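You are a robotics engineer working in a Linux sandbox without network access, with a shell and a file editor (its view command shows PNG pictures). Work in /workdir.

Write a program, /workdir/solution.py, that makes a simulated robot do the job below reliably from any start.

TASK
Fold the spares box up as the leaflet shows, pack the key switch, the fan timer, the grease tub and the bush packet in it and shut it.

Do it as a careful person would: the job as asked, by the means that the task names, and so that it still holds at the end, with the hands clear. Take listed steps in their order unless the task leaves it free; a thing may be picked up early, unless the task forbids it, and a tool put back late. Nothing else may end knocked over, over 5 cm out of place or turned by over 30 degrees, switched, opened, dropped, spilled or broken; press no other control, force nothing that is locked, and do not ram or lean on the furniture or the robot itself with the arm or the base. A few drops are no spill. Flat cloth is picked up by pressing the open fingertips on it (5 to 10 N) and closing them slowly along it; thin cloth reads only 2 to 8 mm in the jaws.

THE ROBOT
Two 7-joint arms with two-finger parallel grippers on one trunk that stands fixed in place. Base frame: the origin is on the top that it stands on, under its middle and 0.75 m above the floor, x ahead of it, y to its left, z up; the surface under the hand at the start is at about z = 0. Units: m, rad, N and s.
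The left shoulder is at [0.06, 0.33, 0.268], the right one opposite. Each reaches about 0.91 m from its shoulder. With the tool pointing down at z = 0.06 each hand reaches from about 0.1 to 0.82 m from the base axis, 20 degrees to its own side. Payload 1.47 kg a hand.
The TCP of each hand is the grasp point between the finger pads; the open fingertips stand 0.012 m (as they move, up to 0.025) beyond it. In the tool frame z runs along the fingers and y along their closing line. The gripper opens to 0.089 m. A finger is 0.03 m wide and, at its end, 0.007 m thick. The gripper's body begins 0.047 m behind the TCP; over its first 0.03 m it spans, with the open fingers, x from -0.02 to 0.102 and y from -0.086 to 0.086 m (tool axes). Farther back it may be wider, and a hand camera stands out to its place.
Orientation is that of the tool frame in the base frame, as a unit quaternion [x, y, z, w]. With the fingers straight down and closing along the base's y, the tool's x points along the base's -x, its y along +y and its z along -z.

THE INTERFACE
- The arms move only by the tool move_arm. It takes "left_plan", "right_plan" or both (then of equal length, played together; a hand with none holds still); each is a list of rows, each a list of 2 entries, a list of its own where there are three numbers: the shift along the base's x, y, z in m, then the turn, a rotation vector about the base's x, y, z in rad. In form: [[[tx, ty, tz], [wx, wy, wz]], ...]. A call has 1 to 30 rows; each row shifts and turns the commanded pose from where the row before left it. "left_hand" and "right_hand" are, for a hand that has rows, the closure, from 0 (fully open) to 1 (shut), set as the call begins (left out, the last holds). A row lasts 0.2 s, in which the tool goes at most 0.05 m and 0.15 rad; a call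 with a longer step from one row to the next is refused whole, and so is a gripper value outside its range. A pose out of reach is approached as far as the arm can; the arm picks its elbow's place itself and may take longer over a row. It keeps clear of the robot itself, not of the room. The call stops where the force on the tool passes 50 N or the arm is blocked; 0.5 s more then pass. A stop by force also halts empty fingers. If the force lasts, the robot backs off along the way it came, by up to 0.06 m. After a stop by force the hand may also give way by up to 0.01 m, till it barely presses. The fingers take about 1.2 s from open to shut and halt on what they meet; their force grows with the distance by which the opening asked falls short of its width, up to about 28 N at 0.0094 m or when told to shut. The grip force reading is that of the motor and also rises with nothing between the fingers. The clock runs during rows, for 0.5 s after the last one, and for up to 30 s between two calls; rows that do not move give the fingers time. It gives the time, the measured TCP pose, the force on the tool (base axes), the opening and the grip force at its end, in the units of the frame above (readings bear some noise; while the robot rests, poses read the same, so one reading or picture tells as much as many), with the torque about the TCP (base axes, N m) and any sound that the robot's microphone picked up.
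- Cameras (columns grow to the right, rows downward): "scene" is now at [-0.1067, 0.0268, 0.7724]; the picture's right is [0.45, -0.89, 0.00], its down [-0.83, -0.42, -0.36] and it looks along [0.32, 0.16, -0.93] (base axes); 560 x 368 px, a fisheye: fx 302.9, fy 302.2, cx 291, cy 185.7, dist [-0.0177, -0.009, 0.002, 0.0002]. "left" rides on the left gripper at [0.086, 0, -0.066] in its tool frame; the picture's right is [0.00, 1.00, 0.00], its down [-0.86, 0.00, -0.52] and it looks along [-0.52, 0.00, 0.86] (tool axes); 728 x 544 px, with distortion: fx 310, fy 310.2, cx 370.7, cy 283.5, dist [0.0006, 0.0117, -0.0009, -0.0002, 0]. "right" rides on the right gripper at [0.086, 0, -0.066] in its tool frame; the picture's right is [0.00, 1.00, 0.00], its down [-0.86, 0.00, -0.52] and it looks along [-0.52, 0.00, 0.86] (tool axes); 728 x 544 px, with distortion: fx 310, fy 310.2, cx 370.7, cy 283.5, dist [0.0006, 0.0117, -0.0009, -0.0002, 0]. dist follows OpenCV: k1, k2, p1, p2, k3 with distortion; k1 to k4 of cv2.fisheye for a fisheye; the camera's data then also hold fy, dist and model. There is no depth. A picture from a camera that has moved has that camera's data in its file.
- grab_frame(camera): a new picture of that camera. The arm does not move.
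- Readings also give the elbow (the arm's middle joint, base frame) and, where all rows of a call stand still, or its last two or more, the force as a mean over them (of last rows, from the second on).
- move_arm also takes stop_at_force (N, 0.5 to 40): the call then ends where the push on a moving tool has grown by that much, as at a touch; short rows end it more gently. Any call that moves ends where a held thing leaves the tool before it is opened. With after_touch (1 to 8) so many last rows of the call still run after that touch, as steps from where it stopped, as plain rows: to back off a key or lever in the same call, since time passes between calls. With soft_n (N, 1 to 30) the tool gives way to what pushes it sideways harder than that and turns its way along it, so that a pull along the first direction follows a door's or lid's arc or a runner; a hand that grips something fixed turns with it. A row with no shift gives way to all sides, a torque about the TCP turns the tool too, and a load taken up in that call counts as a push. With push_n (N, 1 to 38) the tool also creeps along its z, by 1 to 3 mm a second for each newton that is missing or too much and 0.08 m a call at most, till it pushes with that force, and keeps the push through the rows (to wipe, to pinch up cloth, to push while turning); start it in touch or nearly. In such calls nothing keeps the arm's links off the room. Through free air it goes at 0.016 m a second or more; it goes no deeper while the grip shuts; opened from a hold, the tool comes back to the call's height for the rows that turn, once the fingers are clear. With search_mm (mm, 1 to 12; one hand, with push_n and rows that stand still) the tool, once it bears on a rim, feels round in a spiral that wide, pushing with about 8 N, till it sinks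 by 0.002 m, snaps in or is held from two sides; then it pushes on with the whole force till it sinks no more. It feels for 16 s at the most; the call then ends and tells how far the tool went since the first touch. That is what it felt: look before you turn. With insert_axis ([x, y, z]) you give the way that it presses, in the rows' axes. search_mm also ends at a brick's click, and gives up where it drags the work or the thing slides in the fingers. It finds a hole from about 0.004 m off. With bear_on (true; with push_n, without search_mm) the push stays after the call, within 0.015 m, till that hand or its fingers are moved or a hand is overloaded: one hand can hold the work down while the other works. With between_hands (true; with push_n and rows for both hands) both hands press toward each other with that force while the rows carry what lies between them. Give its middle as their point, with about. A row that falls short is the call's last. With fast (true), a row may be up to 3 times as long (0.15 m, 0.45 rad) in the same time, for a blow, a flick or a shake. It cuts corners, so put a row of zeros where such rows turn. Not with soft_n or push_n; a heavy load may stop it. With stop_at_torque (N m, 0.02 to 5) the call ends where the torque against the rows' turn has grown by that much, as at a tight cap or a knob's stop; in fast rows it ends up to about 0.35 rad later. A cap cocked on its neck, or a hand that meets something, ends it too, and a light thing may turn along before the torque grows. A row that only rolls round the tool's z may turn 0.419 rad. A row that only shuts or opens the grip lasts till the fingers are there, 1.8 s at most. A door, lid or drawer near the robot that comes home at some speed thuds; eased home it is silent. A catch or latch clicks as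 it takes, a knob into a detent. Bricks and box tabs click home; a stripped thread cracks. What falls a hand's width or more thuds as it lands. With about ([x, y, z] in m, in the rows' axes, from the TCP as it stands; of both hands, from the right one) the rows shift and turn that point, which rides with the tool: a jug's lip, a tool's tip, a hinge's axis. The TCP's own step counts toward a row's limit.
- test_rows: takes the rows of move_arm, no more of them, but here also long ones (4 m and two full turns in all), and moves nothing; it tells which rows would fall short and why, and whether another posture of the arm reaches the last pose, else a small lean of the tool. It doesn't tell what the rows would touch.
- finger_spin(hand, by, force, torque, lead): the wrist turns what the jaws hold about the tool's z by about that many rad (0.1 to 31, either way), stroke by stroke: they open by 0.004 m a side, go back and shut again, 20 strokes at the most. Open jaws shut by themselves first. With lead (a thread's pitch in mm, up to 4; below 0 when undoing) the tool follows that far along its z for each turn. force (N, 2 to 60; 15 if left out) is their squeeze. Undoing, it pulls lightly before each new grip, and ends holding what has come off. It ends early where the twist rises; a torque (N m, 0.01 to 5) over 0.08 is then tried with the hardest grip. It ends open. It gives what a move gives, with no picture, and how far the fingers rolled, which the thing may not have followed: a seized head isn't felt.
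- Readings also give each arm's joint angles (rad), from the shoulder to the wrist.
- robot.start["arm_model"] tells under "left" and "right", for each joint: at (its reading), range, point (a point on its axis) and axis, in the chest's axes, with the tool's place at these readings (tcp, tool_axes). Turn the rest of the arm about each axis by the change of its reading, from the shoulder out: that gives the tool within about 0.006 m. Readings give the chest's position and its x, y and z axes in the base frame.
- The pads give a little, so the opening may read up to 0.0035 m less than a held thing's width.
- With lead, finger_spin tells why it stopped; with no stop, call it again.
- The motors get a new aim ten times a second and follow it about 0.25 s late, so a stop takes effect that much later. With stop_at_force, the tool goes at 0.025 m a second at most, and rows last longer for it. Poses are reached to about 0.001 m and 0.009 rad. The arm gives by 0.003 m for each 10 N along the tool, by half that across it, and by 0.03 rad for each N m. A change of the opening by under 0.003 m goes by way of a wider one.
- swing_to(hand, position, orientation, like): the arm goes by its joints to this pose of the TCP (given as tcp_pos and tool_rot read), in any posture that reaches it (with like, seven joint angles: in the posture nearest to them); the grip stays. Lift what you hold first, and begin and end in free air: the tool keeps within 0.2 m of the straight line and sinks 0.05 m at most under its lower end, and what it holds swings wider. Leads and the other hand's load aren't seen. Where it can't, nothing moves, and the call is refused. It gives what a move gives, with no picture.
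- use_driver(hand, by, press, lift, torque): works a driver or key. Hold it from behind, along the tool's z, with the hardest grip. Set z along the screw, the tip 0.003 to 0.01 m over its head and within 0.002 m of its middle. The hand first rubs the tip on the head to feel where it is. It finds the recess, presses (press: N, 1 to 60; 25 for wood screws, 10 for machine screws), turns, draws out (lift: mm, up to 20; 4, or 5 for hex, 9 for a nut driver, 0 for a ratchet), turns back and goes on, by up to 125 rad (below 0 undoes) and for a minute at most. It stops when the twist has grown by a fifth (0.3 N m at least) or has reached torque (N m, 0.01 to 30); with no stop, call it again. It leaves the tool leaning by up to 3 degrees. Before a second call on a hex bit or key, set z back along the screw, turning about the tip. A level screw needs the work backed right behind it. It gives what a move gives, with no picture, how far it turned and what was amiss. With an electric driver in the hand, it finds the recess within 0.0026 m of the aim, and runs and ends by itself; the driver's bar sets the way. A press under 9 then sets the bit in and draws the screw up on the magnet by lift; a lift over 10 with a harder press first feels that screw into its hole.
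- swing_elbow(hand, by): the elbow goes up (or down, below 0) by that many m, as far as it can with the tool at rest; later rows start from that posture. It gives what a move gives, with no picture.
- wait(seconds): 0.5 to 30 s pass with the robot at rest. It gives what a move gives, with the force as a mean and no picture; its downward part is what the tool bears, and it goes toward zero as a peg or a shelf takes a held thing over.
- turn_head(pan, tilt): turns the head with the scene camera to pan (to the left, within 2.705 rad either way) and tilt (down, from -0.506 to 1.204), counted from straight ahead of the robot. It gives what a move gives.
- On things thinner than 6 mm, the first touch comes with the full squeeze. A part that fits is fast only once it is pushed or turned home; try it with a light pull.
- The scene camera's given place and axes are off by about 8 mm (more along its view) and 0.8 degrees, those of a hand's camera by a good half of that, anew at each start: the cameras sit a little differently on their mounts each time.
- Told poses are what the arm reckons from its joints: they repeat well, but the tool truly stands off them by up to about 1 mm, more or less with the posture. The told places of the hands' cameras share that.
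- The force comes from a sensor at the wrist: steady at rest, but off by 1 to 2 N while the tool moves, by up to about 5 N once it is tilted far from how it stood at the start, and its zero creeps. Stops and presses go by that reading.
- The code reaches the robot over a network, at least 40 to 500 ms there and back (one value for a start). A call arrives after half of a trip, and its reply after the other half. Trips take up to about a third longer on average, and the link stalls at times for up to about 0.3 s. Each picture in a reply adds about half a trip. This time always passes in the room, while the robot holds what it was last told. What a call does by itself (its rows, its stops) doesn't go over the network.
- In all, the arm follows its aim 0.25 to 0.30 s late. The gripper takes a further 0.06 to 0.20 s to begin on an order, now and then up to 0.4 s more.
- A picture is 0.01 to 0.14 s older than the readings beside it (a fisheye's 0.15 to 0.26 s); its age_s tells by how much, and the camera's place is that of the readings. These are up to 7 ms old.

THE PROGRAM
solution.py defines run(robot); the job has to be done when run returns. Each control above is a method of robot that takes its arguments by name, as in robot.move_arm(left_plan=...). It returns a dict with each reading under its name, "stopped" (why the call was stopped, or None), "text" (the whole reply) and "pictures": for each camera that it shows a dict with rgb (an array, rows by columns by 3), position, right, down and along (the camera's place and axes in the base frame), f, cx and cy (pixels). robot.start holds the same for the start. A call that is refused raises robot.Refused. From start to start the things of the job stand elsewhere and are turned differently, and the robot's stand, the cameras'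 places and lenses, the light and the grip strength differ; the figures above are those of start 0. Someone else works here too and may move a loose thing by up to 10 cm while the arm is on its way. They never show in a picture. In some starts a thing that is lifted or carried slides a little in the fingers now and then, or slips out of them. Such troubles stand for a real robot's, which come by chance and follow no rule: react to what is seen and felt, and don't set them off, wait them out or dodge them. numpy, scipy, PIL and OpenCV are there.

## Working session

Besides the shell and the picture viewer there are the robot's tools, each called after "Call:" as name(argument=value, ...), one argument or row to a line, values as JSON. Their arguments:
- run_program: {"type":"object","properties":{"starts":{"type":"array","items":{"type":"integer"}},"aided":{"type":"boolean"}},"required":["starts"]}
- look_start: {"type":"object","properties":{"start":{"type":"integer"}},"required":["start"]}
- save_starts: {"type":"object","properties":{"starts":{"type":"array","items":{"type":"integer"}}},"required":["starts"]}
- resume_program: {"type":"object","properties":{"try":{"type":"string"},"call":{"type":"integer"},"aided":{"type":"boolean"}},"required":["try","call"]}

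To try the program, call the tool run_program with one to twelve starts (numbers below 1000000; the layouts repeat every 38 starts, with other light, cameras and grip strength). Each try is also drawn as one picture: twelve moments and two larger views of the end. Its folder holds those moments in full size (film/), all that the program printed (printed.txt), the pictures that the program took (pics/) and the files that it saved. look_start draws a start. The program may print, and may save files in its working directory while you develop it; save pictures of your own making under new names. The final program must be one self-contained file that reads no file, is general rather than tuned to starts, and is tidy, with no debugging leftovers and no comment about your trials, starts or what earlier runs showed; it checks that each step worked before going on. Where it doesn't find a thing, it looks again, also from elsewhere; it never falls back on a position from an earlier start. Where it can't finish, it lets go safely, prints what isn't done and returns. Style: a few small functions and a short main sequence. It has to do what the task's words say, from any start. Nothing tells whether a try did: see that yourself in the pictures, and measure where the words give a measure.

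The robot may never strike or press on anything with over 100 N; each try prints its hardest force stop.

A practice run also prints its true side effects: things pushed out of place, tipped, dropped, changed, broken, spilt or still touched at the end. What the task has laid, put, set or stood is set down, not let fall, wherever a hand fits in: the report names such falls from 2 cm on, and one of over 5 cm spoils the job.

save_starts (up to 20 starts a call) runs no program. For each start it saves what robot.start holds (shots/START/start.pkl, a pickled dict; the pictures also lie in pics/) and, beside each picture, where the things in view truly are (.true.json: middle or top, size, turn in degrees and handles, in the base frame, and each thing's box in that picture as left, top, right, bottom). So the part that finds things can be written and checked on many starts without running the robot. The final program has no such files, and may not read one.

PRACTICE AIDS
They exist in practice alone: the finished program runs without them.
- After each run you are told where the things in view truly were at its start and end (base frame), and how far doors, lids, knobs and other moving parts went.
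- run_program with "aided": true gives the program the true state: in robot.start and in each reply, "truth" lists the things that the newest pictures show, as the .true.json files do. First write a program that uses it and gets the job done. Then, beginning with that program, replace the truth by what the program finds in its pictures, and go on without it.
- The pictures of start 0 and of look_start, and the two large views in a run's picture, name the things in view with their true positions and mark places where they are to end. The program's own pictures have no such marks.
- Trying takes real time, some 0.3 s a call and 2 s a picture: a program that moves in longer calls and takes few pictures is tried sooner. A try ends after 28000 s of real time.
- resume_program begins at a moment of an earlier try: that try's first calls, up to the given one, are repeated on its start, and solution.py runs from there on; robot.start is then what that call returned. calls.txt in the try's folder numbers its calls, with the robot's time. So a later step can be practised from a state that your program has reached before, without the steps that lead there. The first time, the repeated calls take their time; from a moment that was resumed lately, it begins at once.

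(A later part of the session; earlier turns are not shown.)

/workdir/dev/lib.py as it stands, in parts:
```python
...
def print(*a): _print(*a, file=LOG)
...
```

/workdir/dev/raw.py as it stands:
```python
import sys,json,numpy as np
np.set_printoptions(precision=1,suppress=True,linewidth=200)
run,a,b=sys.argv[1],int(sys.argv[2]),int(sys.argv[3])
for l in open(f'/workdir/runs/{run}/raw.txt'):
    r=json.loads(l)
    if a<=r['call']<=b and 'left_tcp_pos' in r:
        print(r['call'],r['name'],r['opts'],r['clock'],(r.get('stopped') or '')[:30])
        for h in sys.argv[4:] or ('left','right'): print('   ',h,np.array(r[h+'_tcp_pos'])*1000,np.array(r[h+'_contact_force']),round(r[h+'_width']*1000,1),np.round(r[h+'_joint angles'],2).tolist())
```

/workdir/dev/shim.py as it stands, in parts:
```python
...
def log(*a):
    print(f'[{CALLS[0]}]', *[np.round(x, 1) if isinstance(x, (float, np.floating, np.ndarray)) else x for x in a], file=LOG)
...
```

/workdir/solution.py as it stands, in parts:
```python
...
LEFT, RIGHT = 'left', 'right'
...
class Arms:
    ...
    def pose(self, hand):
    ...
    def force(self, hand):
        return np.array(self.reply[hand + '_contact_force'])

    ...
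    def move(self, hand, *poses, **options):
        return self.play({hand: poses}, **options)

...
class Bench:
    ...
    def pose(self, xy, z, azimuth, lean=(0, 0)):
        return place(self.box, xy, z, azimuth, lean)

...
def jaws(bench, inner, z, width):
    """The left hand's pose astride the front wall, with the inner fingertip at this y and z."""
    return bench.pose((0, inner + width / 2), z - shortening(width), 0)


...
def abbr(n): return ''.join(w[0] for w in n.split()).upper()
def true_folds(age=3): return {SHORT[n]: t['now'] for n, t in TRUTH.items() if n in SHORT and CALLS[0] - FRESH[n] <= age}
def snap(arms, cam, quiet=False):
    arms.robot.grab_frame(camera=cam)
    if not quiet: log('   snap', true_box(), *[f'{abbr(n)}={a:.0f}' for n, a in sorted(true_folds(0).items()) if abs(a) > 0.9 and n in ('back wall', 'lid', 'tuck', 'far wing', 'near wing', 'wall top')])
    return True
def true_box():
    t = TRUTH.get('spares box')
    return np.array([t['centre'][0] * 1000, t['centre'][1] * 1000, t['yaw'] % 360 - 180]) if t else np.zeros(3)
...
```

```bash
cd /workdir; python3 dev/raw.py 049_start94 243 249; python3 dev/raw.py 049_start106 209 215;  python3 dev/raw.py 049_start97 231 249; for d in runs/04[89]_*; do echo -n "${d##*/} "; awk '/== front wall/{c++} c==1' $d/log.txt | grep -E "bear|pried|rolled|topped" | head -4 | sed -E 's/\[[0-9]+\] +//; s/ +/ /g' | cut -c1-75| tr '\n' '|'; grep -B1 -m1 "== front wall" $d/log.txt | head -1 | grep -oE "(FS|NS|FFE|NFE)=[0-9/]+" | tr '\n' ' '; echo; done
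```

```text
243 move_arm {} 479.1 
    left [299.3 -59.1 102.7] [-0.1  2.4  1.3] 0.0 [0.92, 0.14, 0.1, 2.26, -0.02, 0.74, 2.64]
    right [ 309.5 -251.    25.6] [-4.2 -2.9 25.6] 0.0 [1.12, -0.35, -1.17, 2.98, 0.22, 0.37, -0.26]
244 move_arm {} 482.1 
    left [296.9   4.   26.6] [-0.4  0.   0.1] 0.0 [0.87, 0.19, 0.07, 2.5, -0.03, 0.46, 2.57]
    right [ 309.6 -251.    25.6] [-3.9 -2.6 25.2] 0.0 [1.12, -0.35, -1.17, 2.98, 0.22, 0.37, -0.26]
246 move_arm {} 488.0 
    left [300.1 -96.4 111. ] [-0.3  1.4  0.5] 0.0 [0.94, 0.22, 0.12, 2.13, -0.04, 0.8, 2.69]
    right [ 310.  -250.8   25.5] [-3.8  0.5 24.8] 0.0 [1.13, -0.35, -1.17, 2.98, 0.23, 0.37, -0.27]
247 move_arm {} 491.2 
    left [ 302.8 -140.7   81.8] [-0.3 -0.1  4.5] 0.0 [0.98, 0.38, 0.12, 1.99, -0.06, 0.76, 2.74]
    right [ 310.1 -250.7   25.5] [-4.3 -3.4 25.6] 0.0 [1.13, -0.35, -1.17, 2.98, 0.23, 0.37, -0.27]
248 move_arm {'stop_at_force': 7} 492.9 
    left [ 302.4 -137.5   72.8] [-1.8 -0.2 10.3] 0.0 [0.98, 0.39, 0.12, 2.01, -0.07, 0.74, 2.75]
    right [ 310.1 -250.7   25.5] [-4.1 -3.3 25.5] 0.0 [1.13, -0.35, -1.17, 2.98, 0.23, 0.37, -0.27]
249 move_arm {'left_hand': 1.0, 'right_hand': 1.0} 496.5 
    left [ 302.3 -130.8  248.7] [-0.4  0.3  0.3] 0.0 [0.96, 0.16, 0.14, 1.79, -0.02, 1.19, 2.71]
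    right [ 305.3 -340.1  242.3] [-0.1 -0.2  0. ] 0.0 [0.01, -0.83, -0.04, 2.66, -0.03, 1.31, 1.53]
209 move_arm {} 358.2 
    left [304.2 -82.8 102. ] [0.2 2.4 1.1] 0.0 [1.38, 0.22, -0.35, 2.17, 0.1, 0.76, 2.59]
    right [ 317.  -275.7   25.1] [-3.4 -2.1 25.4] 0.0 [1.08, -0.38, -1.26, 2.97, 0.15, 0.38, -0.34]
210 move_arm {} 361.0 
    left [300.8 -19.4  25.6] [0.  0.1 0.3] 0.0 [1.31, 0.26, -0.33, 2.41, 0.17, 0.49, 2.48]
    right [ 317.2 -275.7   25.1] [-3.2  0.  25.1] 0.0 [1.09, -0.38, -1.26, 2.97, 0.15, 0.38, -0.34]
212 move_arm {} 366.2 
    left [ 305.8 -120.8  110.7] [0.6 1.6 0.9] 0.0 [1.41, 0.31, -0.36, 2.03, 0.14, 0.83, 2.6]
    right [ 317.3 -275.7   25. ] [-5.2 -2.8 30.2] 0.0 [1.09, -0.38, -1.26, 2.97, 0.16, 0.38, -0.34]
213 move_arm {} 369.3 
    left [ 308.8 -164.1   82. ] [-0.2 -0.2  5. ] 0.0 [1.39, 0.47, -0.31, 1.88, 0.19, 0.81, 2.6]
    right [ 317.4 -275.6   25.1] [-2.8 -2.3 28.7] 0.0 [1.09, -0.38, -1.26, 2.97, 0.16, 0.38, -0.34]
214 move_arm {'stop_at_force': 7} 370.9 
    left [ 308.4 -161.1   73.2] [-0.4 -1.  10.2] 0.0 [1.39, 0.48, -0.31, 1.9, 0.2, 0.78, 2.6]
    right [ 317.4 -275.6   25.1] [-2.8 -2.2 28.5] 0.0 [1.09, -0.38, -1.26, 2.97, 0.16, 0.38, -0.34]
215 move_arm {'left_hand': 1.0, 'right_hand': 1.0} 374.4 
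    left [ 307.2 -154.3  247.8] [0.3 0.  0. ] 0.0 [1.4, 0.25, -0.34, 1.69, 0.08, 1.22, 2.67]
    right [ 317.7 -362.8  242.7] [-0.1 -0.1 -0.4] 0.0 [-0.02, -0.77, -0.09, 2.63, -0.06, 1.28, 1.46]
231 move_arm {} 492.3 
    left [304.4 331.8 101.9] [0.  2.2 0.1] 0.0 [0.12, -0.63, -0.16, 2.98, -0.13, 0.79, 1.66]
    right [305.  139.6  25.2] [-1.8 -7.  25.9] 0.0 [0.84, 0.44, 0.29, 2.27, 0.8, 0.09, 0.31]
232 move_arm {} 495.4 
    left [305.1 394.9  26.6] [-0.3  0.5  0.3] 0.0 [0.03, -0.25, -0.36, 3.01, -0.24, 0.38, 1.47]
    right [305.1 140.   25.2] [-1.7 -5.2 25.2] 0.0 [0.83, 0.44, 0.3, 2.27, 0.8, 0.09, 0.3]
234 move_arm {} 501.1 
    left [304.5 293.7 111.1] [-0.1  1.6 -0.6] 0.0 [0.23, -0.64, -0.1, 2.96, -0.09, 0.82, 1.78]
    right [305.2 140.2  25.2] [-1.6 -4.8 25. ] 0.0 [0.83, 0.44, 0.3, 2.27, 0.8, 0.09, 0.3]
235 move_arm {} 504.4 
    left [305.6 251.5  81.4] [-0.2 -0.9  5.1] 0.0 [0.32, -0.48, -0.01, 2.97, -0.01, 0.65, 1.88]
    right [305.2 140.3  25.2] [-1.4 -4.8 24.9] 0.0 [0.83, 0.44, 0.3, 2.27, 0.8, 0.09, 0.3]
236 move_arm {'stop_at_force': 7} 506.4 stopped in row 5 (left hand): 
    left [305.7 254.9  73.9] [1.  0.2 1.9] 0.0 [0.31, -0.46, -0.01, 2.98, -0.01, 0.62, 1.87]
    right [305.3 140.4  25.2] [-1.3 -4.6 24.8] 0.0 [0.83, 0.44, 0.3, 2.27, 0.8, 0.09, 0.3]
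237 move_arm {} 509.8 
    left [301.8 241.3  72.4] [-1.7 -0.2  2.9] 0.0 [0.61, -0.46, -0.32, 2.97, -0.25, 0.62, 0.51]
    right [305.3 140.5  25.2] [-1.1 -4.2 24.8] 0.0 [0.83, 0.44, 0.3, 2.27, 0.8, 0.09, 0.3]
238 move_arm {'left_hand': 0.8426966292134832} 511.3 
    left [302.1 247.8  73.3] [-0.7 -1.6  3.1] 14.0 [0.59, -0.48, -0.33, 2.98, -0.26, 0.63, 0.49]
    right [305.3 140.5  25.2] [-1.1 -4.1 24.6] 0.0 [0.83, 0.44, 0.3, 2.27, 0.8, 0.09, 0.3]
239 move_arm {'left_hand': 0.6629213483146068} 512.9 
    left [302.5 255.9  73.4] [-0.3  0.   3.5] 30.8 [0.57, -0.49, -0.34, 2.98, -0.27, 0.64, 0.48]
    right [305.4 140.5  25.2] [-1.  -4.1 24.7] 0.0 [0.83, 0.44, 0.3, 2.27, 0.8, 0.09, 0.3]
240 move_arm {'left_hand': 0.4943820224719101} 514.3 
    left [302.6 262.1  72.5] [-0.4  0.4  3.8] 45.2 [0.55, -0.49, -0.35, 2.99, -0.28, 0.64, 0.46]
    right [305.4 140.5  25.2] [-0.9 -3.9 24.6] 0.0 [0.83, 0.44, 0.3, 2.27, 0.8, 0.09, 0.3]
241 move_arm {'left_hand': 0.348314606741573} 515.8 
    left [302.8 269.5  69.9] [0.1 1.1 2.6] 58.8 [0.53, -0.49, -0.36, 3.0, -0.3, 0.63, 0.44]
    right [305.4 140.5  25.2] [-0.9 -3.9 24.5] 0.0 [0.83, 0.44, 0.3, 2.27, 0.8, 0.09, 0.3]
242 move_arm {'left_hand': 0.348314606741573} 517.2 
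    left [302.6 268.8  62.5] [-0.4  2.3  4.4] 59.2 [0.53, -0.45, -0.36, 3.0, -0.3, 0.59, 0.44]
    right [305.4 140.6  25.2] [-1.  -3.8 24.5] 0.0 [0.83, 0.44, 0.3, 2.27, 0.8, 0.09, 0.3]
243 move_arm {'left_hand': 0.5056179775280899} 519.6 
    left [302.6 263.6  64.3] [-2.1  8.4 11.9] 46.8 [0.55, -0.45, -0.34, 2.99, -0.3, 0.6, 0.47]
    right [305.4 140.6  25.2] [-0.8 -3.9 24.4] 0.0 [0.83, 0.44, 0.3, 2.27, 0.8, 0.09, 0.3]
244 move_arm {'left_hand': 0.5730337078651686} 521.4 
    left [302.9 265.3  64.3] [-10.   12.4  30.3] 42.4 [0.54, -0.45, -0.33, 2.99, -0.3, 0.6, 0.48]
    right [305.5 140.5  25.2] [-1.7 -5.7 25.3] 0.0 [0.84, 0.44, 0.3, 2.27, 0.8, 0.09, 0.3]
245 move_arm {'left_hand': 0.6292134831460674} 522.8 stopped in row 3 (left hand): 
    left [303.3 267.9  65.9] [-2.6  1.8  6.3] 35.2 [0.53, -0.45, -0.31, 2.98, -0.31, 0.63, 0.5]
    right [305.4 139.9  26.2] [ 0.3 -2.1  5.4] 0.0 [0.83, 0.44, 0.3, 2.27, 0.8, 0.1, 0.31]
246 move_arm {'left_hand': 0.6853932584269663} 524.5 stopped in row 4 (left hand): 
    left [304.4 270.4  61.1] [-2.7  1.7  2.8] 28.0 [0.52, -0.42, -0.32, 2.98, -0.31, 0.6, 0.48]
    right [305.1 140.   26.9] [0.6 0.5 1.4] 0.0 [0.84, 0.43, 0.3, 2.27, 0.8, 0.1, 0.31]
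247 move_arm {'left_hand': 0.6853932584269663} 526.3 
    left [304.1 266.8  46.2] [1.4 2.  3.6] 28.0 [0.54, -0.37, -0.37, 3.01, -0.28, 0.48, 0.43]
    right [305.8 139.6  26.6] [ 0.8 -0.1  1.7] 0.0 [0.84, 0.43, 0.29, 2.27, 0.8, 0.1, 0.31]
248 move_arm {} 528.0 
    left [304.1 264.4  34.5] [-1.6  1.   7.1] 28.0 [0.55, -0.3, -0.38, 3.01, -0.26, 0.42, 0.43]
    right [305.8 139.8  26.6] [0.7 0.2 1.2] 0.0 [0.84, 0.43, 0.29, 2.27, 0.8, 0.1, 0.31]
249 move_arm {'left_hand': 1.0} 531.3 
    left [305.3 270.8  36.8] [-2.2 -5.7 13. ] 20.4 [0.53, -0.32, -0.38, 3.01, -0.28, 0.43, 0.42]
    right [305.9 139.9  26.6] [1.  0.9 1.2] 0.0 [0.83, 0.44, 0.3, 2.27, 0.8, 0.1, 0.31]
048_start11 bear [-4.8 -5.2 28. ] [313.6 -68.3 4.4 -5.7 2.4 -18.6]|pried FW=24.1 IW=0.5 WT=0.3|rolled [-0.6 -0.6 4.4]|topped [ 1.3 -0.1 2.8] 50.2|FS=83/84 NS=84/84 FFE=98/98 NFE=88/89 
048_start12 bear [-4.6 -0.8 27.8] [ 291.9 -200.2 5. -9.9 6. -17.5]|pried FW=19.7 IW=0.4 WT=7.6|rolled [-0.2 0.7 4.2]|topped [-0.2 -0.2 2. ] 51.5|FS=82/83 NS=83/83 FFE=98/97 NFE=86/86 
048_start14 bear [-4. -7.6 26.6] [275.3 114.3 3.3 -0.1 -0. -24.7]|pried FW=21.6 IW=0.4 WT=3.9|rolled [-1.1 -1. 4.9]|topped [ 0.7 -0.1 3.1] 49.4|FS=83/83 NS=83/84 FFE=98/99 NFE=90/91 
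048_start2 bear [-5.2 -1.7 26.6] [ 321.4 -241.5 3.9 1.1 2.3 -23.3]|pried FW=20.7 IW=0.4 WT=5.2|rolled [0.5 0.6 4.5]|topped [-0.1 0.2 1.9] 50.2|FS=82/83 NS=83/83 FFE=98/97 NFE=86/86 
048_start22 bear [-4.3 1.9 25. ] [ 288.4 -214.3 3.9 1.4 5. -21.7]|pried FW=18.2 IW=0.3 WT=8.0|rolled [ 0.2 -0.1 4.3]|topped [0.3 0.3 2.4] 50.2|FS=83/84 NS=82/83 FFE=98/98 NFE=86/85 
048_start27 bear [-4.7 -0.5 29.3] [ 290.4 -216.4 3.9 0.1 5.1 -21.1]|pried FW=19.5 IW=0.3 WT=7.1|rolled [ 0.2 -1. 4.4]|topped [-0.2 0.1 2.5] 50.5|FS=83/84 NS=83/84 FFE=96/96 NFE=86/86 
048_start29 bear [-5.2 -0.7 28.5] [ 253.2 -250.3 4.6 -6.4 4.6 -20.5]|pried FW=19.1 IW=0.3 WT=7.7|rolled [-0.4 0.1 3.9]|topped [ 0. -0.6 2.2] 51.1|FS=82/83 NS=83/83 FFE=92/94 NFE=86/85 
048_start3 bear [-4.8 -2.9 28.3] [329.4 -95. 4.1 2. 3.6 -21.5]|pried FW=15.7 IW=0.2 WT=11.5|rolled [0.7 0.3 4.4]|topped [-0.3 -0.9 2.6] 50.3|FS=83/84 NS=83/83 FFE=98/98 NFE=90/90 
048_start4 bear [-4.4 -8.2 24.5] [304.7 138. 3.4 0.1 -0.3 -24.6]|pried FW=19.1 IW=0.3 WT=8.4|rolled [-1.3 -0.9 5.7]|topped [ 1.4 -0.6 3.1] 50.4|FS=82/83 NS=82/82 FFE=98/97 NFE=90/92 
048_start6 bear [-5.8 -0.1 28.7] [ 319.6 -262. 3.1 0.6 1.7 -23.9]|pried FW=18.9 IW=0.3 WT=8.5|rolled [0.1 1. 4.9]|topped [ 0.7 -0.3 2.5] 51.9|FS=82/83 NS=82/82 FFE=94/95 NFE=86/86 
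048_start8 bear [-5.2 -2.2 27. ] [ 328.2 -186.4 5.1 0.9 6.6 -20.5]|pried FW=20.0 IW=0.4 WT=7.5|rolled [-0.8 1.4 4.4]|topped [ 0.1 -0.4 2.3] 51.5|FS=83/84 NS=83/83 FFE=96/97 NFE=88/88 
048_start9 bear [-3.2 -2.4 24.2] [322.4 -64.5 3.4 -0.1 1.9 -21.6]|pried FW=21.1 IW=0.4 WT=4.9|rolled [-1.2 -1.3 4.6]|topped [-0.7 0.2 2.6] 50.2|FS=83/83 NS=83/83 FFE=96/96 NFE=88/89 
049_start100 bear [-6.7 -3.3 29.5] [ 326.5 -213.1 4.7 -2. 4.9 -21.5]|pried FW=16.9 IW=0.3 WT=10.9|rolled [0.5 0.3 4. ]|topped [ 0.7 -0.4 1.7] 50.6|FS=83/84 NS=84/84 FFE=96/98 NFE=86/86 
049_start101 bear [-4. -7.1 24.7] [310.7 127.8 3.4 0. -0.3 -24.8]|pried FW=21.9 IW=0.5 WT=5.0|rolled [ 0.1 -1. 5. ]|topped [2.4 0.3 1.7] 49.9|FS=82/83 NS=83/83 FFE=96/97 NFE=92/92 
049_start102 bear [-5.3 -3.5 27.9] [ 328.3 -137.1 4.5 1.7 7.1 -19.1]|pried FW=23.5 IW=0.4 WT=0.2|rolled [0.5 0. 4.1]|topped [ 0.1 -0.6 2.7] 51.5|FS=83/83 NS=83/83 FFE=96/95 NFE=88/89 
049_start104 bear [-3.5 -5.1 22.2] [325.5 151.9 3.7 -2.3 -1.4 -24.7]|pried FW=21.0 IW=0.4 WT=5.8|rolled [-0.2 -0.1 5.1]|topped [1.5 0.9 2. ] 49.5|FS=82/83 NS=83/83 FFE=96/96 NFE=90/90 
049_start106 bear [-4.1 2.4 26.8] [ 315.3 -265.3 3. 3.3 1.2 -24.2]|pried FW=18.8 IW=0.3 WT=7.9|rolled [-0.2 -0.2 5. ]|FS=81/83 NS=82/82 FFE=94/94 NFE=86/85 
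049_start108 bear [-5.2 -2.2 28. ] [ 325.9 -256.4 3.6 0.6 1.7 -23.5]|pried FW=22.0 IW=0.4 WT=4.0|rolled [-0.8 1.4 5.1]|topped [0.4 0.4 2.2] 50.9|FS=82/83 NS=83/83 FFE=94/95 NFE=88/89 
049_start92 bear [-5.6 -2.8 28.3] [ 327.2 -249.6 3.1 3.6 1.8 -23.7]|pried FW=17.5 IW=0.3 WT=8.9|rolled [0.8 1.6 4.2]|topped [0.5 0.9 2.4] 50.7|FS=82/83 NS=82/82 FFE=96/96 NFE=86/85 
049_start93 bear [-3.8 -7.1 24.8] [322.4 138.9 3.4 -1.2 -0.7 -24.4]|pried FW=19.6 IW=0.4 WT=6.6|rolled [-0.4 -1.6 5. ]|topped [-0.2 0.1 2.3] 49.7|FS=83/83 NS=83/83 FFE=96/97 NFE=92/93 
049_start94 bear [-5.7 -1.2 26.9] [ 307. -240.5 3.6 2.2 2.9 -23.3]|pried FW=21.9 IW=0.4 WT=4.3|rolled [-0.3 -0.1 4.5]|FS=82/84 NS=83/83 FFE=96/98 NFE=86/85 
049_start95 bear [-4.9 -1.1 27.3] [ 287.8 -209.1 4.8 -11.5 5.5 -17.3]|pried FW=21.6 IW=0.4 WT=4.5|rolled [0.5 0.1 5.7]|topped [ 0.7 -0.5 2.9] 50.2|FS=82/83 NS=83/83 FFE=98/97 NFE=86/86 
049_start96 bear [-4.1 -6.5 24.3] [321.3 135. 3.4 0.8 0.2 -24.5]|pried FW=18.8 IW=0.3 WT=7.4|rolled [-0.5 -1.2 5.1]|topped [1.3 0. 2.3] 49.6|FS=82/83 NS=82/82 FFE=96/96 NFE=90/92 
049_start97 bear [-3.8 -6.5 25.1] [303.8 148.1 3.3 -0.6 -0.2 -24.5]|pried FW=22.8 IW=0.5 WT=3.8|rolled [-0.2 -0.9 5.1]|topped [1. 0.2 1.9] 49.9|FS=82/83 NS=83/84 FFE=98/97 NFE=92/93 
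```

View /workdir/runs/049_start94/film.png

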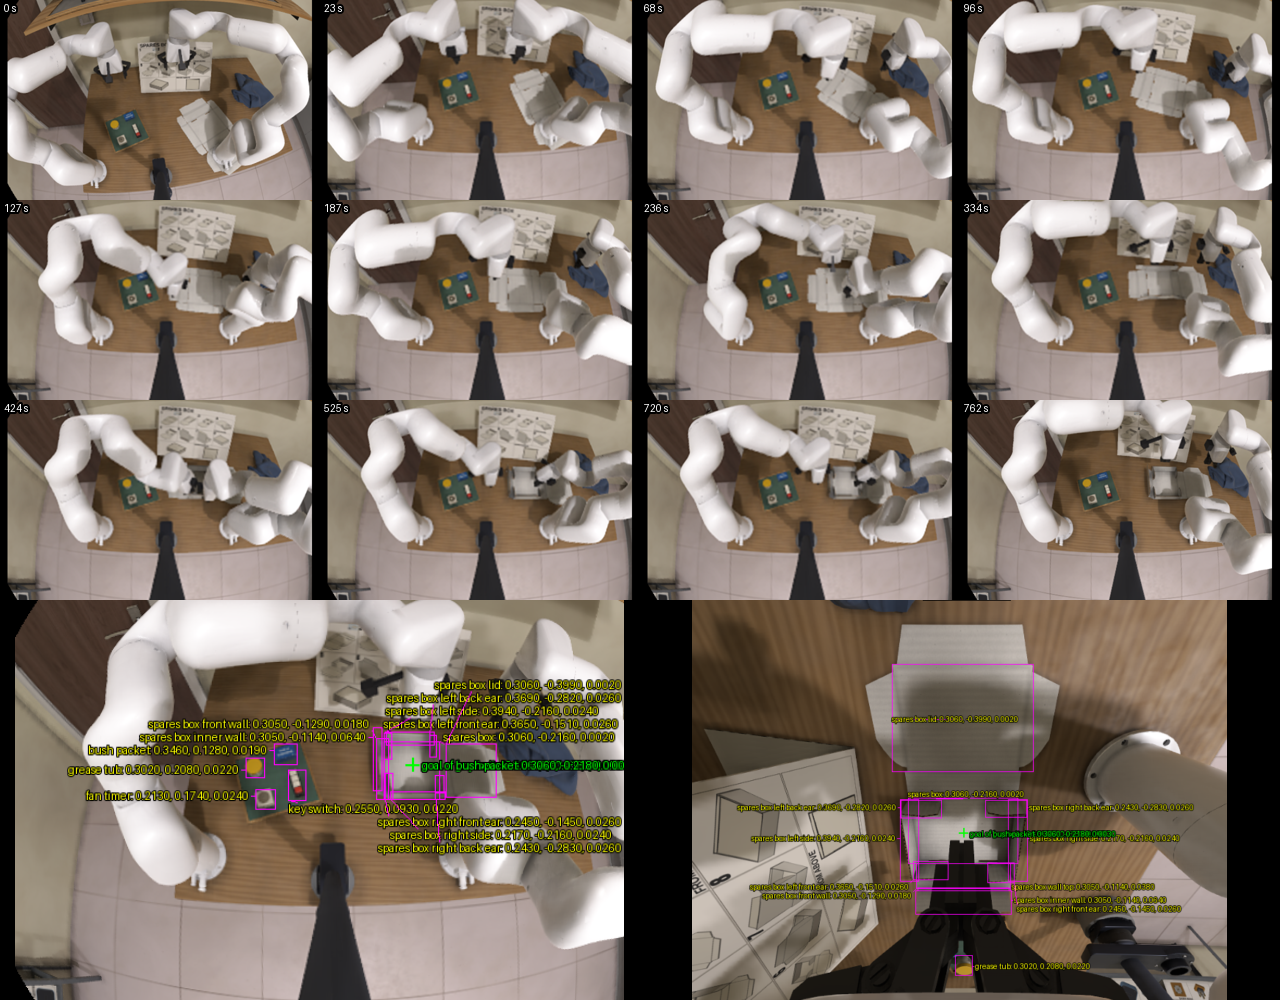

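```bash
cd /workdir; cat > /tmp/fd.py <<'E'
import glob,re,json,numpy as np,sys
for d in sorted(sum([glob.glob(f'/workdir/runs/{r}_*') for r in sys.argv[1:]],[])):
    t=open(d+'/log.txt').read(); m=re.search(r'\[(\d+)\] topped',t)
    if not m: continue
    c=int(m.group(1)); out=[]
    for l in open(d+'/raw.txt'):
        r=json.loads(l)
        if c+4<=r['call']<=c+9 and 'left_tcp_pos' in r:
            f=np.round(r['left_contact_force']).astype(int); out.append(f"{f[1]:3d},{f[2]:3d} w{r['left_width']*1e3:4.1f}")
    print(d[-12:].replace('start',''),' | '.join(out), '||',' '.join(re.findall(r'\] pinch ([\d.]+)',t[m.end():t.find('seated',m.end())])))
E
python3 /tmp/fd.py 048 049
```

```text
/048_11   0,  2 w44.9 |   0,  3 w58.1 |   0,  4 w58.1 |   0,  6 w44.9 |  -1,  6 w39.6 |  -1,  2 w33.7 || 9.2
/048_12   0,  2 w45.6 |  -1,  3 w58.0 |   0,  6 w58.4 |   2,  7 w44.0 |   0,  3 w40.4 |  -1,  5 w33.2 || 9.2
/048_14  -1,  3 w45.6 |  -1,  3 w58.0 |   0,  4 w58.0 |  -1,  5 w44.5 |   0,  4 w38.0 |  -4,  2 w47.1 || 9.1
s/048_2   0,  3 w45.5 |   0,  3 w58.1 |  -1,  3 w58.1 |   0,  4 w44.4 |  -1,  6 w38.7 |   1,  2 w48.4 || 9.7
/048_22  -1,  3 w44.9 |  -1,  3 w58.4 |  -1,  5 w58.4 |   1,  8 w44.9 |   0,  6 w39.1 |  -1,  2 w47.1 || 9.2
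/048_27  -1,  3 w44.7 |  -1,  3 w58.5 |  -1,  7 w58.8 |   2, 10 w45.5 |   0,  3 w38.0 |   0,  3 w32.5 || 9.1
/048_29  -1,  2 w44.9 |  -1,  2 w58.0 |  -1,  6 w58.4 |   2,  8 w44.9 |   0,  3 w38.4 |  -4,  2 w34.0 || 9.2
s/048_3  -2,  2 w44.7 |  -2,  2 w58.5 |  -2,  7 w58.8 |   1,  9 w45.6 |  -1,  6 w38.7 |  -1,  4 w33.3 || 9.3
s/048_4  -2,  3 w45.7 |  -2,  3 w58.0 |  -2,  7 w58.3 |   0,  4 w35.3 |   0,  4 w38.5 |  -3,  4 w33.5 || 14.4 9.4
s/048_6  -1,  3 w44.8 |  -1,  3 w58.0 |  -2,  4 w58.4 |   0,  5 w44.8 |   0,  7 w39.6 |  -2,  2 w32.0 || 9.2
s/048_8  -1,  2 w45.2 |  -1,  2 w58.4 |  -1,  5 w58.8 |  -1,  6 w44.4 |  -1,  6 w39.6 |  -2,  3 w32.8 || 9.2
s/048_9   0,  3 w45.6 |  -2,  3 w58.1 |  -1,  6 w58.5 |  -1,  6 w44.8 |  -1,  6 w39.1 |  -1,  2 w48.3 || 9.1
049_100  -1,  2 w45.6 |  -1,  2 w58.1 |  -1,  5 w58.1 |   0,  7 w44.1 |   0,  6 w35.9 |  -2,  3 w32.8 || 9.4
049_101  -1,  2 w46.0 |  -1,  3 w58.3 |  -2,  6 w58.3 |   2,  6 w44.9 |   1,  4 w39.1 |  -1,  2 w33.6 || 9.2
049_102  -2,  3 w44.8 |  -2,  3 w58.4 |  -1,  7 w58.8 |   0,  8 w44.8 |  -2,  3 w38.0 |  -4,  4 w33.5 || 9.2
049_104   0,  2 w45.5 |  -1,  2 w58.0 |   0,  4 w58.0 |   1,  5 w44.4 |   1,  3 w38.3 |   0,  3 w35.1 || 9.3
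049_108  -1,  2 w44.8 |  -1,  3 w58.3 |   0,  5 w58.3 |   0,  6 w43.6 |   0,  5 w38.9 |  -4,  2 w34.0 || 9.2
/049_92   0,  3 w45.6 |  -1,  2 w58.0 |   0,  6 w58.4 |   1,  6 w39.2 |   0,  4 w38.4 |  -1,  6 w34.0 || 9.2
/049_93   0,  2 w45.1 |   0,  2 w58.3 |   0,  4 w58.3 |   0,  5 w43.9 |   0,  6 w39.6 |  -6,  2 w37.6 || 14.9 9.2
/049_95  -2,  3 w44.9 |  -1,  3 w58.3 |  -1,  4 w58.3 |   0,  6 w44.0 |  -1,  6 w39.6 |  -2,  3 w34.1 || 9.2
/049_96  -1,  3 w45.5 |   0,  3 w58.0 |  -1,  6 w58.3 |   1,  2 w43.6 |   1,  4 w38.0 |  -1,  3 w33.1 || 9.2
/049_97   0,  4 w45.2 |   1,  3 w58.8 |   2,  4 w59.2 |   8, 12 w46.8 |  12, 30 w42.4 |   2,  6 w35.2 || 20.4 17.2 15.6 0.0
```

View /workdir/runs/049_start97/film.png

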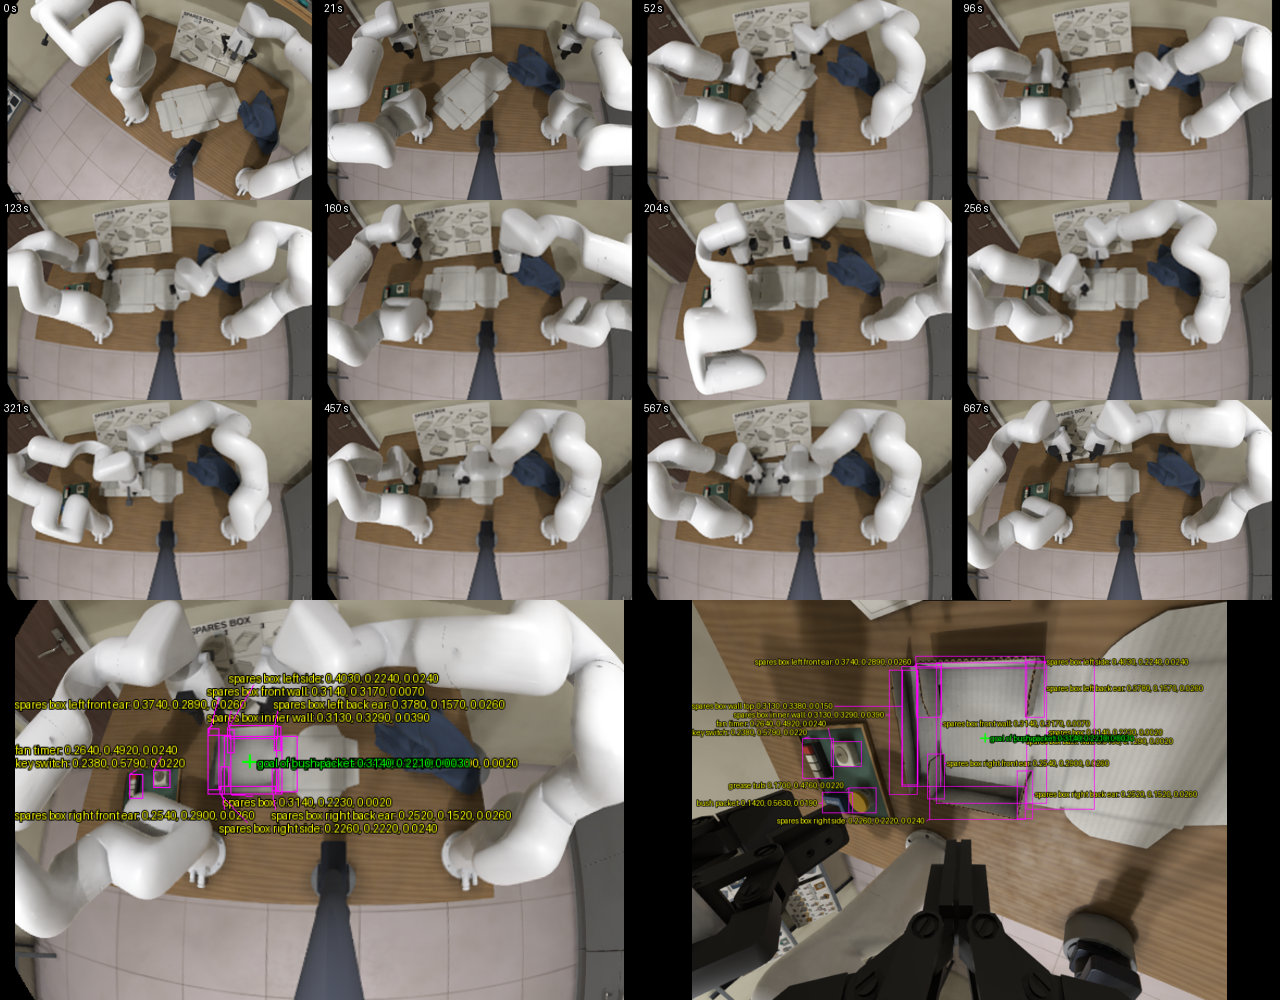

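```bash
cd /workdir; sed -i 's/go(restored(robot, %s, "%s"))\\n'"'"' \$3 /go(restored(robot, %s, "%s"))\\n'"'"' ${4:-$3} /' dev/mk.sh; cat dev/mk.sh
cat > dev/e17.py <<'E'

def show(arms, tag):
    snap(arms, LEFT, True); snap(arms, RIGHT, True); T = true_folds(1)
    log(tag, arms.force(LEFT), arms.width(LEFT), arms.pose(LEFT)[:3], true_box(), *[f'{abbr(n)}={T[n]:.0f}' for n in ('front wall', 'wall top', 'inner wall', 'far front ear', 'near front ear', 'far side', 'near side') if n in T])
def go(bench):
    arms = bench.arms
    bench.box[1] += 1.5
    show(arms, 'top')
    arms.move(LEFT, bench.pose((0, 45), 49, 90), bench.pose((0, 36), 49, 0), step=6)
    show(arms, 'spun')
    for inner, z, width in ((36, 49, 14), (36, 49, 30), (35, 49, 45), (35, 49, 58), (35, 41, 58), (35, 38, 44), (38, 32, 38)):
        arms.move(LEFT, *[jaws(bench, inner, z, width)] * 2, width=width, step=6)
        show(arms, f'{inner} {z} {width}')
E
bash dev/mk.sh e17 049_start97 201 236; tail -2 solution.py | cut -c1-80
```

```text
#!/bin/bash
# mk.sh            : whole program with logging
# mk.sh eN TRY CALL: dev/eN.py defines go(bench); resumes from the state marked at CALL of TRY
cd /workdir; cat src/*.py dev/shim.py > solution.py
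if [ -z "$1" ]; then printf '\n_run = run\ndef run(robot):\n    _run(Spy(robot))\n' >> solution.py
elif [ -z "$2" ]; then cat dev/$1.py >> solution.py; printf '\ndef run(robot):\n    go(Bench(Arms(Spy(robot))))\n' >> solution.py
else cat dev/$1.py >> solution.py; printf '\ndef run(robot):\n    go(restored(robot, %s, "%s"))\n' ${4:-$3} "$(cat runs/$2/state_$3.txt)" >> solution.py; fi
python3 -c "import ast;ast.parse(open('solution.py').read())"
def run(robot):
    go(restored(robot, 236, "eJztnXl0llWa4BGhGilxEBSxUESHQlCRTQQUJAKy7wiyBUhCIAl
```

Call:
resume_program(
  try="049_start97",
  call=236,
  aided=true,
)

```text
start 97: the program ran to its end; ended at 531 s after 26 calls; force stops 0; side effects: spares box is still touched; spares box inner is still touched; picture: runs/050_start97/film.png
truly, at the start (base frame, m): spares box middle [0.225, 0.11, 0.002], turned -132.0 degrees; key switch middle [0.238, 0.579, 0.022], turned -173.0 degrees; spares box inside top [0.226, 0.109, 0.003], turned -132.0 degrees; fan timer middle [0.264, 0.492, 0.024], turned -173.0 degrees; grease tub middle [0.17, 0.476, 0.022], turned -173.0 degrees; bush packet middle [0.142, 0.563, 0.019], turned -83.0 degrees; box leaflet middle [0.579, 0.194, 0.133], turned -82.0 degrees; spares box left lid wing middle [0.429, 0.059, 0.003], turned to -0.0 degrees (shut 90.0, open 0.0); spares box lid middle [0.361, -0.013, 0.003], turned to 0.4 degrees (shut 90.0, open 0.0); spares box lid flap middle [0.423, -0.069, 0.004], turned to 0.0 degrees (shut 90.0, open 0.0); spares box left back ear middle [0.367, 0.128, 0.002], turned to -0.0 degrees (shut 90.0, open 0.0); spares box back wall middle [0.295, 0.047, 0.002], turned to 0.3 degrees (shut 90.0, open 0.0); spares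 box right lid wing middle [0.296, -0.088, 0.003], turned to -0.0 degrees (shut 90.0, open 0.0); spares box left side middle [0.298, 0.191, 0.002], turned to 0.0 degrees (shut 90.0, open 0.0); spares box right back ear middle [0.221, -0.033, 0.002], turned to -0.0 degrees (shut 90.0, open 0.0); blue work shorts middle [0.39, -0.255, 0.029], its own corners (two of the hem, then the upper outer ends) [[0.356, -0.301, 0.002], [0.452, -0.29, 0.001], [0.458, -0.296, 0.035], [0.391, -0.342, 0.001]], the middle of its top edge [0.479, -0.243, 0.055], 24% lying open
truly, at the end (base frame, m): spares box middle [0.305, 0.206, 0.001], turned 180.0 degrees; key switch middle [0.238, 0.579, 0.022], turned -173.0 degrees; spares box inside top [0.305, 0.205, 0.003], turned 180.0 degrees; fan timer middle [0.264, 0.492, 0.024], turned -173.0 degrees; grease tub middle [0.17, 0.476, 0.022], turned -173.0 degrees; bush packet middle [0.142, 0.563, 0.019], turned -83.0 degrees; spares box inner wall middle [0.306, 0.282, 0.043], turned to -1.2 degrees (shut 90.0, open 0.0); spares box back wall middle [0.305, 0.112, 0.001], turned to 0.2 degrees (shut 90.0, open 0.0); spares box wall top middle [0.306, 0.306, 0.035], turned to 116.5 degrees (shut 90.0, open 0.0); spares box front wall middle [0.306, 0.294, 0.018], turned to 46.1 degrees (shut 90.0, open 0.0); spares box left back ear middle [0.367, 0.14, 0.025], turned to 95.0 degrees (shut 90.0, open 0.0); spares box right back ear middle [0.243, 0.137, 0.025], turned to 85.1 degrees (shut 90.0, open 0.0); spares box right front ear middle [0.243, 0.26, 0.025], turned to 122.0 degrees (shut 90.0, open 0.0); spares box left front ear middle [0.369, 0.259, 0.025], turned to 122.0 degrees (shut 90.0, open 0.0); spares box left side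 middle [0.393, 0.206, 0.024], turned to 88.0 degrees (shut 90.0, open 0.0); spares box right side middle [0.218, 0.207, 0.024], turned to 88.1 degrees (shut 90.0, open 0.0)
truly, parts that move: spares box left lid wing turns from 90 (shut) to 0 (open) degrees: -0 at the start, -0 to 0.9 on the way, 0.7 at the end; spares box lid turns from 90 (shut) to 0 (open) degrees: 0.4 at the start, -0.3 to 0.4 on the way, -0.1 at the end; spares box lid flap turns from 90 (shut) to 0 (open) degrees: 0 at the start, 0 to 1 on the way, 0 at the end; spares box left back ear turns from 90 (shut) to 0 (open) degrees: -0 at the start, -26.9 to 165.3 on the way, 95 at the end; spares box back wall turns from 90 (shut) to 0 (open) degrees: 0.3 at the start, -0.7 to 0.7 on the way, 0.2 at the end; spares box right lid wing turns from 90 (shut) to 0 (open) degrees: -0 at the start, -0 to 0.2 on the way, 0.1 at the end; spares box left side turns from 90 (shut) to 0 (open) degrees: 0 at the start, -0.1 to 145.9 on the way, 88 at the end; spares box right back ear turns from 90 (shut) to 0 (open) degrees: -0 at the start, -24 to 148.8 on the way, 85.1 at the end
```

```bash
cd /workdir; ls runs | tail -2; cat runs/050*/log.txt | cut -c1-200; ls runs/050*/pics | grep png | tail -20
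```

```text
049_start97
050_start97
[238] top [1.  0.2 1.9] 0.0 [305.5 254.9  50.1] [305. 206.   0.] FW=86 WT=86 IW=6 FFE=99 NFE=96 FS=88 NS=88
[241] spun [-0.1  1.2  2.5] 0.0 [302.5 241.   48.5] [305. 206.   0.] FW=91 WT=83 IW=7 FFE=102 NFE=99 FS=88 NS=88
[244] 36 49 14 [-0.3 -1.6  3.8] 14.0 [302.8 247.9  49.5] [305. 206.   0.] FW=76 WT=94 IW=10 FFE=89 NFE=89 FS=89 NS=89
[247] 36 49 30 [ 0.8 -0.1  3.5] 30.8 [303.1 255.6  49.8] [305. 206.   0.] FW=64 WT=96 IW=8 FFE=87 NFE=87 FS=88 NS=88
[250] 35 49 45 [-0.4  0.2  3.5] 45.6 [303.1 262.4  47.8] [305. 207.   0.] FW=46 WT=99 IW=8 FFE=87 NFE=86 FS=86 NS=86
[253] 35 49 58 [0.4 1.  2.1] 58.8 [302.6 269.8  45.6] [305. 207.   0.] FW=40 WT=86 IW=4 FFE=87 NFE=86 FS=86 NS=86
[256] 35 41 58 [-0.4  1.8  4.5] 59.2 [302.5 269.7  37.7] [305. 207.   0.] FW=33 WT=102 IW=6 FFE=87 NFE=86 FS=86 NS=86
[259] 35 38 44 [-4.1  9.8 14.4] 46.8 [302.8 264.4  40.7] [305. 207.   0.] FW=46 WT=112 IW=4 FFE=122 NFE=122 FS=88 NS=88
[262] 38 32 38 [-11.2  12.   31.4] 42.4 [302.8 266.3  40.6] [305. 206.   0.] FW=46 WT=116 IW=-1 FFE=122 NFE=122 FS=88 NS=88
279_left.png
280_right.png
283_left.png
284_right.png
286_left.png
287_right.png
289_left.png
290_right.png
292_left.png
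293_right.png
295_left.png
296_right.png
298_left.png
299_right.png
301_left.png
302_right.png
304_left.png
305_right.png
```

```bash
cd /workdir; python3 - <<'E'
p='dev/e17.py'; s=open(p).read()
s=s.replace("bench.pose((0, 45), 49, 90), bench.pose((0, 36), 49, 0), step=6)","bench.pose((0, 47), 53, 90), bench.pose((0, 37), 54, 0), step=6)")
s=s.replace("((36, 49, 14), (36, 49, 30), (35, 49, 45), (35, 49, 58), (35, 41, 58), (35, 38, 44), (38, 32, 38))","((37, 54, 14), (36, 54, 30), (35, 54, 45), (35, 53, 58), (35, 41, 58), (35, 38, 44), (38, 32, 38), (43, 24, 33))")
open(p,'w').write(s)
E
bash dev/mk.sh e17 049_start97 201 236
```

```text
(no output)
```

Call:
resume_program(
  try="049_start97",
  call=236,
  aided=true,
)

```text
start 97: the program ran to its end; ended at 532 s after 29 calls; force stops 0; side effects: spares box is still touched; spares box front is still touched; spares box inner is still touched; picture: runs/051_start97/film.png
truly, at the start (base frame, m): spares box middle [0.225, 0.11, 0.002], turned -132.0 degrees; key switch middle [0.238, 0.579, 0.022], turned -173.0 degrees; spares box inside top [0.226, 0.109, 0.003], turned -132.0 degrees; fan timer middle [0.264, 0.492, 0.024], turned -173.0 degrees; grease tub middle [0.17, 0.476, 0.022], turned -173.0 degrees; bush packet middle [0.142, 0.563, 0.019], turned -83.0 degrees; box leaflet middle [0.579, 0.194, 0.133], turned -82.0 degrees; spares box left lid wing middle [0.429, 0.059, 0.003], turned to -0.0 degrees (shut 90.0, open 0.0); spares box lid middle [0.361, -0.013, 0.003], turned to 0.4 degrees (shut 90.0, open 0.0); spares box lid flap middle [0.423, -0.069, 0.004], turned to 0.0 degrees (shut 90.0, open 0.0); spares box left back ear middle [0.367, 0.128, 0.002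], turned to -0.0 degrees (shut 90.0, open 0.0); spares box back wall middle [0.295, 0.047, 0.002], turned to 0.3 degrees (shut 90.0, open 0.0); spares box right lid wing middle [0.296, -0.088, 0.003], turned to -0.0 degrees (shut 90.0, open 0.0); spares box left side middle [0.298, 0.191, 0.002], turned to 0.0 degrees (shut 90.0, open 0.0); spares box right back ear middle [0.221, -0.033, 0.002], turned to -0.0 degrees (shut 90.0, open 0.0); blue work shorts middle [0.39, -0.255, 0.029], its own corners (two of the hem, then the upper outer ends) [[0.356, -0.301, 0.002], [0.452, -0.29, 0.001], [0.458, -0.296, 0.035], [0.391, -0.342, 0.001]], the middle of its top edge [0.479, -0.243, 0.055], 24% lying open
truly, at the end (base frame, m): spares box middle [0.305, 0.207, 0.001], turned 180.0 degrees; key switch middle [0.238, 0.579, 0.022], turned -173.0 degrees; spares box inside top [0.305, 0.205, 0.003], turned 180.0 degrees; fan timer middle [0.264, 0.492, 0.024], turned -173.0 degrees; grease tub middle [0.17, 0.476, 0.022], turned -173.0 degrees; spares box wall top middle [0.306, 0.275, 0.046], turned to 98.0 degrees (shut 90.0, open 0.0); spares box inner wall middle [0.305, 0.256, 0.031], turned to 35.5 degrees (shut 90.0, open 0.0); spares box front wall middle [0.306, 0.279, 0.024], turned to 89.3 degrees (shut 90.0, open 0.0); spares box back wall middle [0.304, 0.113, 0.001], turned to 0.2 degrees (shut 90.0, open 0.0); spares box left back ear middle [0.365, 0.14, 0.023], turned to 95.0 degrees (shut 90.0, open 0.0); spares box right back ear middle [0.244, 0.137, 0.024], turned to 85.1 degrees (shut 90.0, open 0.0); spares box left front ear middle [0.363, 0.274, 0.023], turned to 91.9 degrees (shut 90.0, open 0.0); spares box right side middle [0.219,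 0.207, 0.024], turned to 90.3 degrees (shut 90.0, open 0.0); spares box left side middle [0.391, 0.206, 0.024], turned to 91.3 degrees (shut 90.0, open 0.0); spares box lid middle [0.304, 0.024, 0.002], turned to -0.1 degrees (shut 90.0, open 0.0); spares box left lid wing middle [0.403, 0.02, 0.002], turned to 0.7 degrees (shut 90.0, open 0.0)
truly, parts that move: spares box left lid wing turns from 90 (shut) to 0 (open) degrees: -0 at the start, -0 to 0.7 on the way, 0.7 at the end; spares box lid turns from 90 (shut) to 0 (open) degrees: 0.4 at the start, -0.1 to 0.4 on the way, -0.1 at the end; spares box lid flap turns from 90 (shut) to 0 (open) degrees: 0 at the start, 0 to 0 on the way, 0 at the end; spares box left back ear turns from 90 (shut) to 0 (open) degrees: -0 at the start, -0 to 95.1 on the way, 95 at the end; spares box back wall turns from 90 (shut) to 0 (open) degrees: 0.3 at the start, 0.2 to 0.3 on the way, 0.2 at the end; spares box right lid wing turns from 90 (shut) to 0 (open) degrees: -0 at the start, -0 to -0 on the way, -0 at the end; spares box left side turns from 90 (shut) to 0 (open) degrees: 0 at the start, 0 to 91.7 on the way, 91.3 at the end; spares box right back ear turns from 90 (shut) to 0 (open) degrees: -0 at the start, -0 to 85.1 on the way, 85.1 at the end
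```

```bash
cd /workdir; cat runs/051*/log.txt | cut -c1-200
```

```text
[238] top [1.  0.2 1.9] 0.0 [305.5 254.9  50.1] [305. 206.   0.] FW=86 WT=86 IW=6 FFE=99 NFE=96 FS=88 NS=88
[241] spun [0.  0.7 2.1] 0.0 [303.  241.7  53.1] [305. 206.   0.] FW=85 WT=82 IW=8 FFE=97 NFE=92 FS=86 NS=87
[244] 37 54 14 [0.  0.3 1.7] 14.0 [302.9 248.7  54.3] [305. 206.   0.] FW=86 WT=81 IW=7 FFE=98 NFE=92 FS=86 NS=87
[247] 36 54 30 [-0.5 -0.4  2.3] 30.0 [303.  256.   53.7] [305. 206.   0.] FW=86 WT=82 IW=7 FFE=98 NFE=93 FS=87 NS=87
[250] 35 54 45 [-0.4 -0.4  2.2] 45.2 [302.8 262.3  52.9] [305. 207.   0.] FW=85 WT=82 IW=7 FFE=95 NFE=92 FS=87 NS=87
[253] 35 53 58 [-0.5 -0.4  2.3] 58.4 [303.1 268.7  49.8] [305. 207.   0.] FW=85 WT=83 IW=8 FFE=95 NFE=91 FS=87 NS=87
[256] 35 41 58 [ 1.  -0.5  3.6] 58.8 [303.2 268.6  38.5] [305. 207.   0.] FW=85 WT=95 IW=10 FFE=95 NFE=91 FS=91 NS=90
[259] 35 38 44 [ 0.1 -0.3  4.7] 44.0 [303.2 261.7  38. ] [305. 207.   0.] FW=85 WT=94 IW=16 FFE=94 NFE=91 FS=91 NS=90
[262] 38 32 38 [-0.3  1.9  7.1] 39.2 [303.7 262.3  33.5] [305. 207.   0.] FW=87 WT=94 IW=22 FFE=94 NFE=92 FS=92 NS=91
[263]   > stopped in row 3 (left hand): the held thing left the tool; the commanded pose is now the measured one
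[265] 43 24 33 [ 0.3 -0.8  1.2] 32.4 [303.9 263.9  25.8] [305. 207.   0.] FW=89 WT=98 IW=31 FFE=92 NFE=91 FS=91 NS=90
```

```bash
cd /workdir; for d in runs/049_*; do echo -n "${d##*/} "; awk '/== lid/{c++} c>=1' $d/log.txt | grep -E "snap|pressed|eased|fit" | tail -5 | sed -E 's/\[[0-9]+\] +//; s/snap \[[^]]*\]//; s/fit.*BW/BW/; s/WT=[0-9]+//; s/ +/ /g' | cut -c1-75| tr '\n' '|';  echo; done
```

```text
049_start100 pressed [-0.3 -0.7 10.4] 51.5| BW=90 L=92 NW=88 |eased [1. 0.2 0.3] 57.8| BW=87 L=92 NW=88 T=88 |BW=89/87 L=89/92 FW=86/88 NW=86/88 T=79/88|
049_start101 pressed [-0.4 -1.5 9.7] 51.6| BW=89 L=92 NW=88 |eased [ 0.3 -0.6 0.4] 57.9| BW=88 L=93 NW=88 T=87 |BW=88/88 L=91/93 FW=86/88 NW=84/88 T=78/87|
049_start102 pressed [-0.8 0.3 8.7] 51.2| BW=90 L=92 NW=88 |eased [0.2 0.9 0. ] 57.4| BW=89 L=93 NW=88 |BW=86/89 L=90/93 FW=86/88 NW=85/88 T=79/87|
049_start104 pressed [-1.2 -0.8 7.8] 52.0| BW=90 L=91 NW=88 T=90 |eased [-0.6 -0.4 -0.2] 57.8| BW=87 L=91 NW=87 T=88 |BW=87/87 L=91/91 FW=85/87 NW=85/87 T=78/88|
049_start106 
049_start108 pressed [-1.6 -0.8 11.6] 50.8| BW=90 L=93 NW=88 |eased [ 0.6 0.4 -0.2] 57.5| BW=88 L=94 NW=88 |BW=87/88 L=89/94 FW=86/88 NW=84/88 T=79/86|
049_start92 pressed [-1.9 0.9 11.2] 51.0| BW=90 L=91 NW=88 |eased [1.1 1.1 0.1] 57.3| BW=90 L=92 NW=88 |BW=87/90 L=89/92 FW=86/88 NW=85/88 T=79/88|
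049_start93 pressed [-1.1 -0.8 8.9] 51.4| BW=90 L=92 NW=88 |eased [0.2 0.4 0. ] 56.3| BW=87 L=92 NW=88 T=87 |BW=86/87 L=93/92 FW=87/88 NW=85/88 T=78/87|
049_start94 
049_start95 pressed [-1.3 -0.5 9.7] 50.6| BW=89 L=93 NW=88 |eased [-0.4 0.7 0. ] 57.6| BW=89 L=94 NW=88 |BW=88/89 L=89/94 FW=86/88 NW=84/88 T=79/86|
049_start96 pressed [-1. -1. 9.3] 51.3| BW=90 L=91 NW=88 |eased [ 0.4 0.4 -0.9] 58.5| BW=87 L=89 NW=87 T=90 |BW=86/87 L=89/89 FW=86/88 NW=85/87 T=79/90|
049_start97 
```

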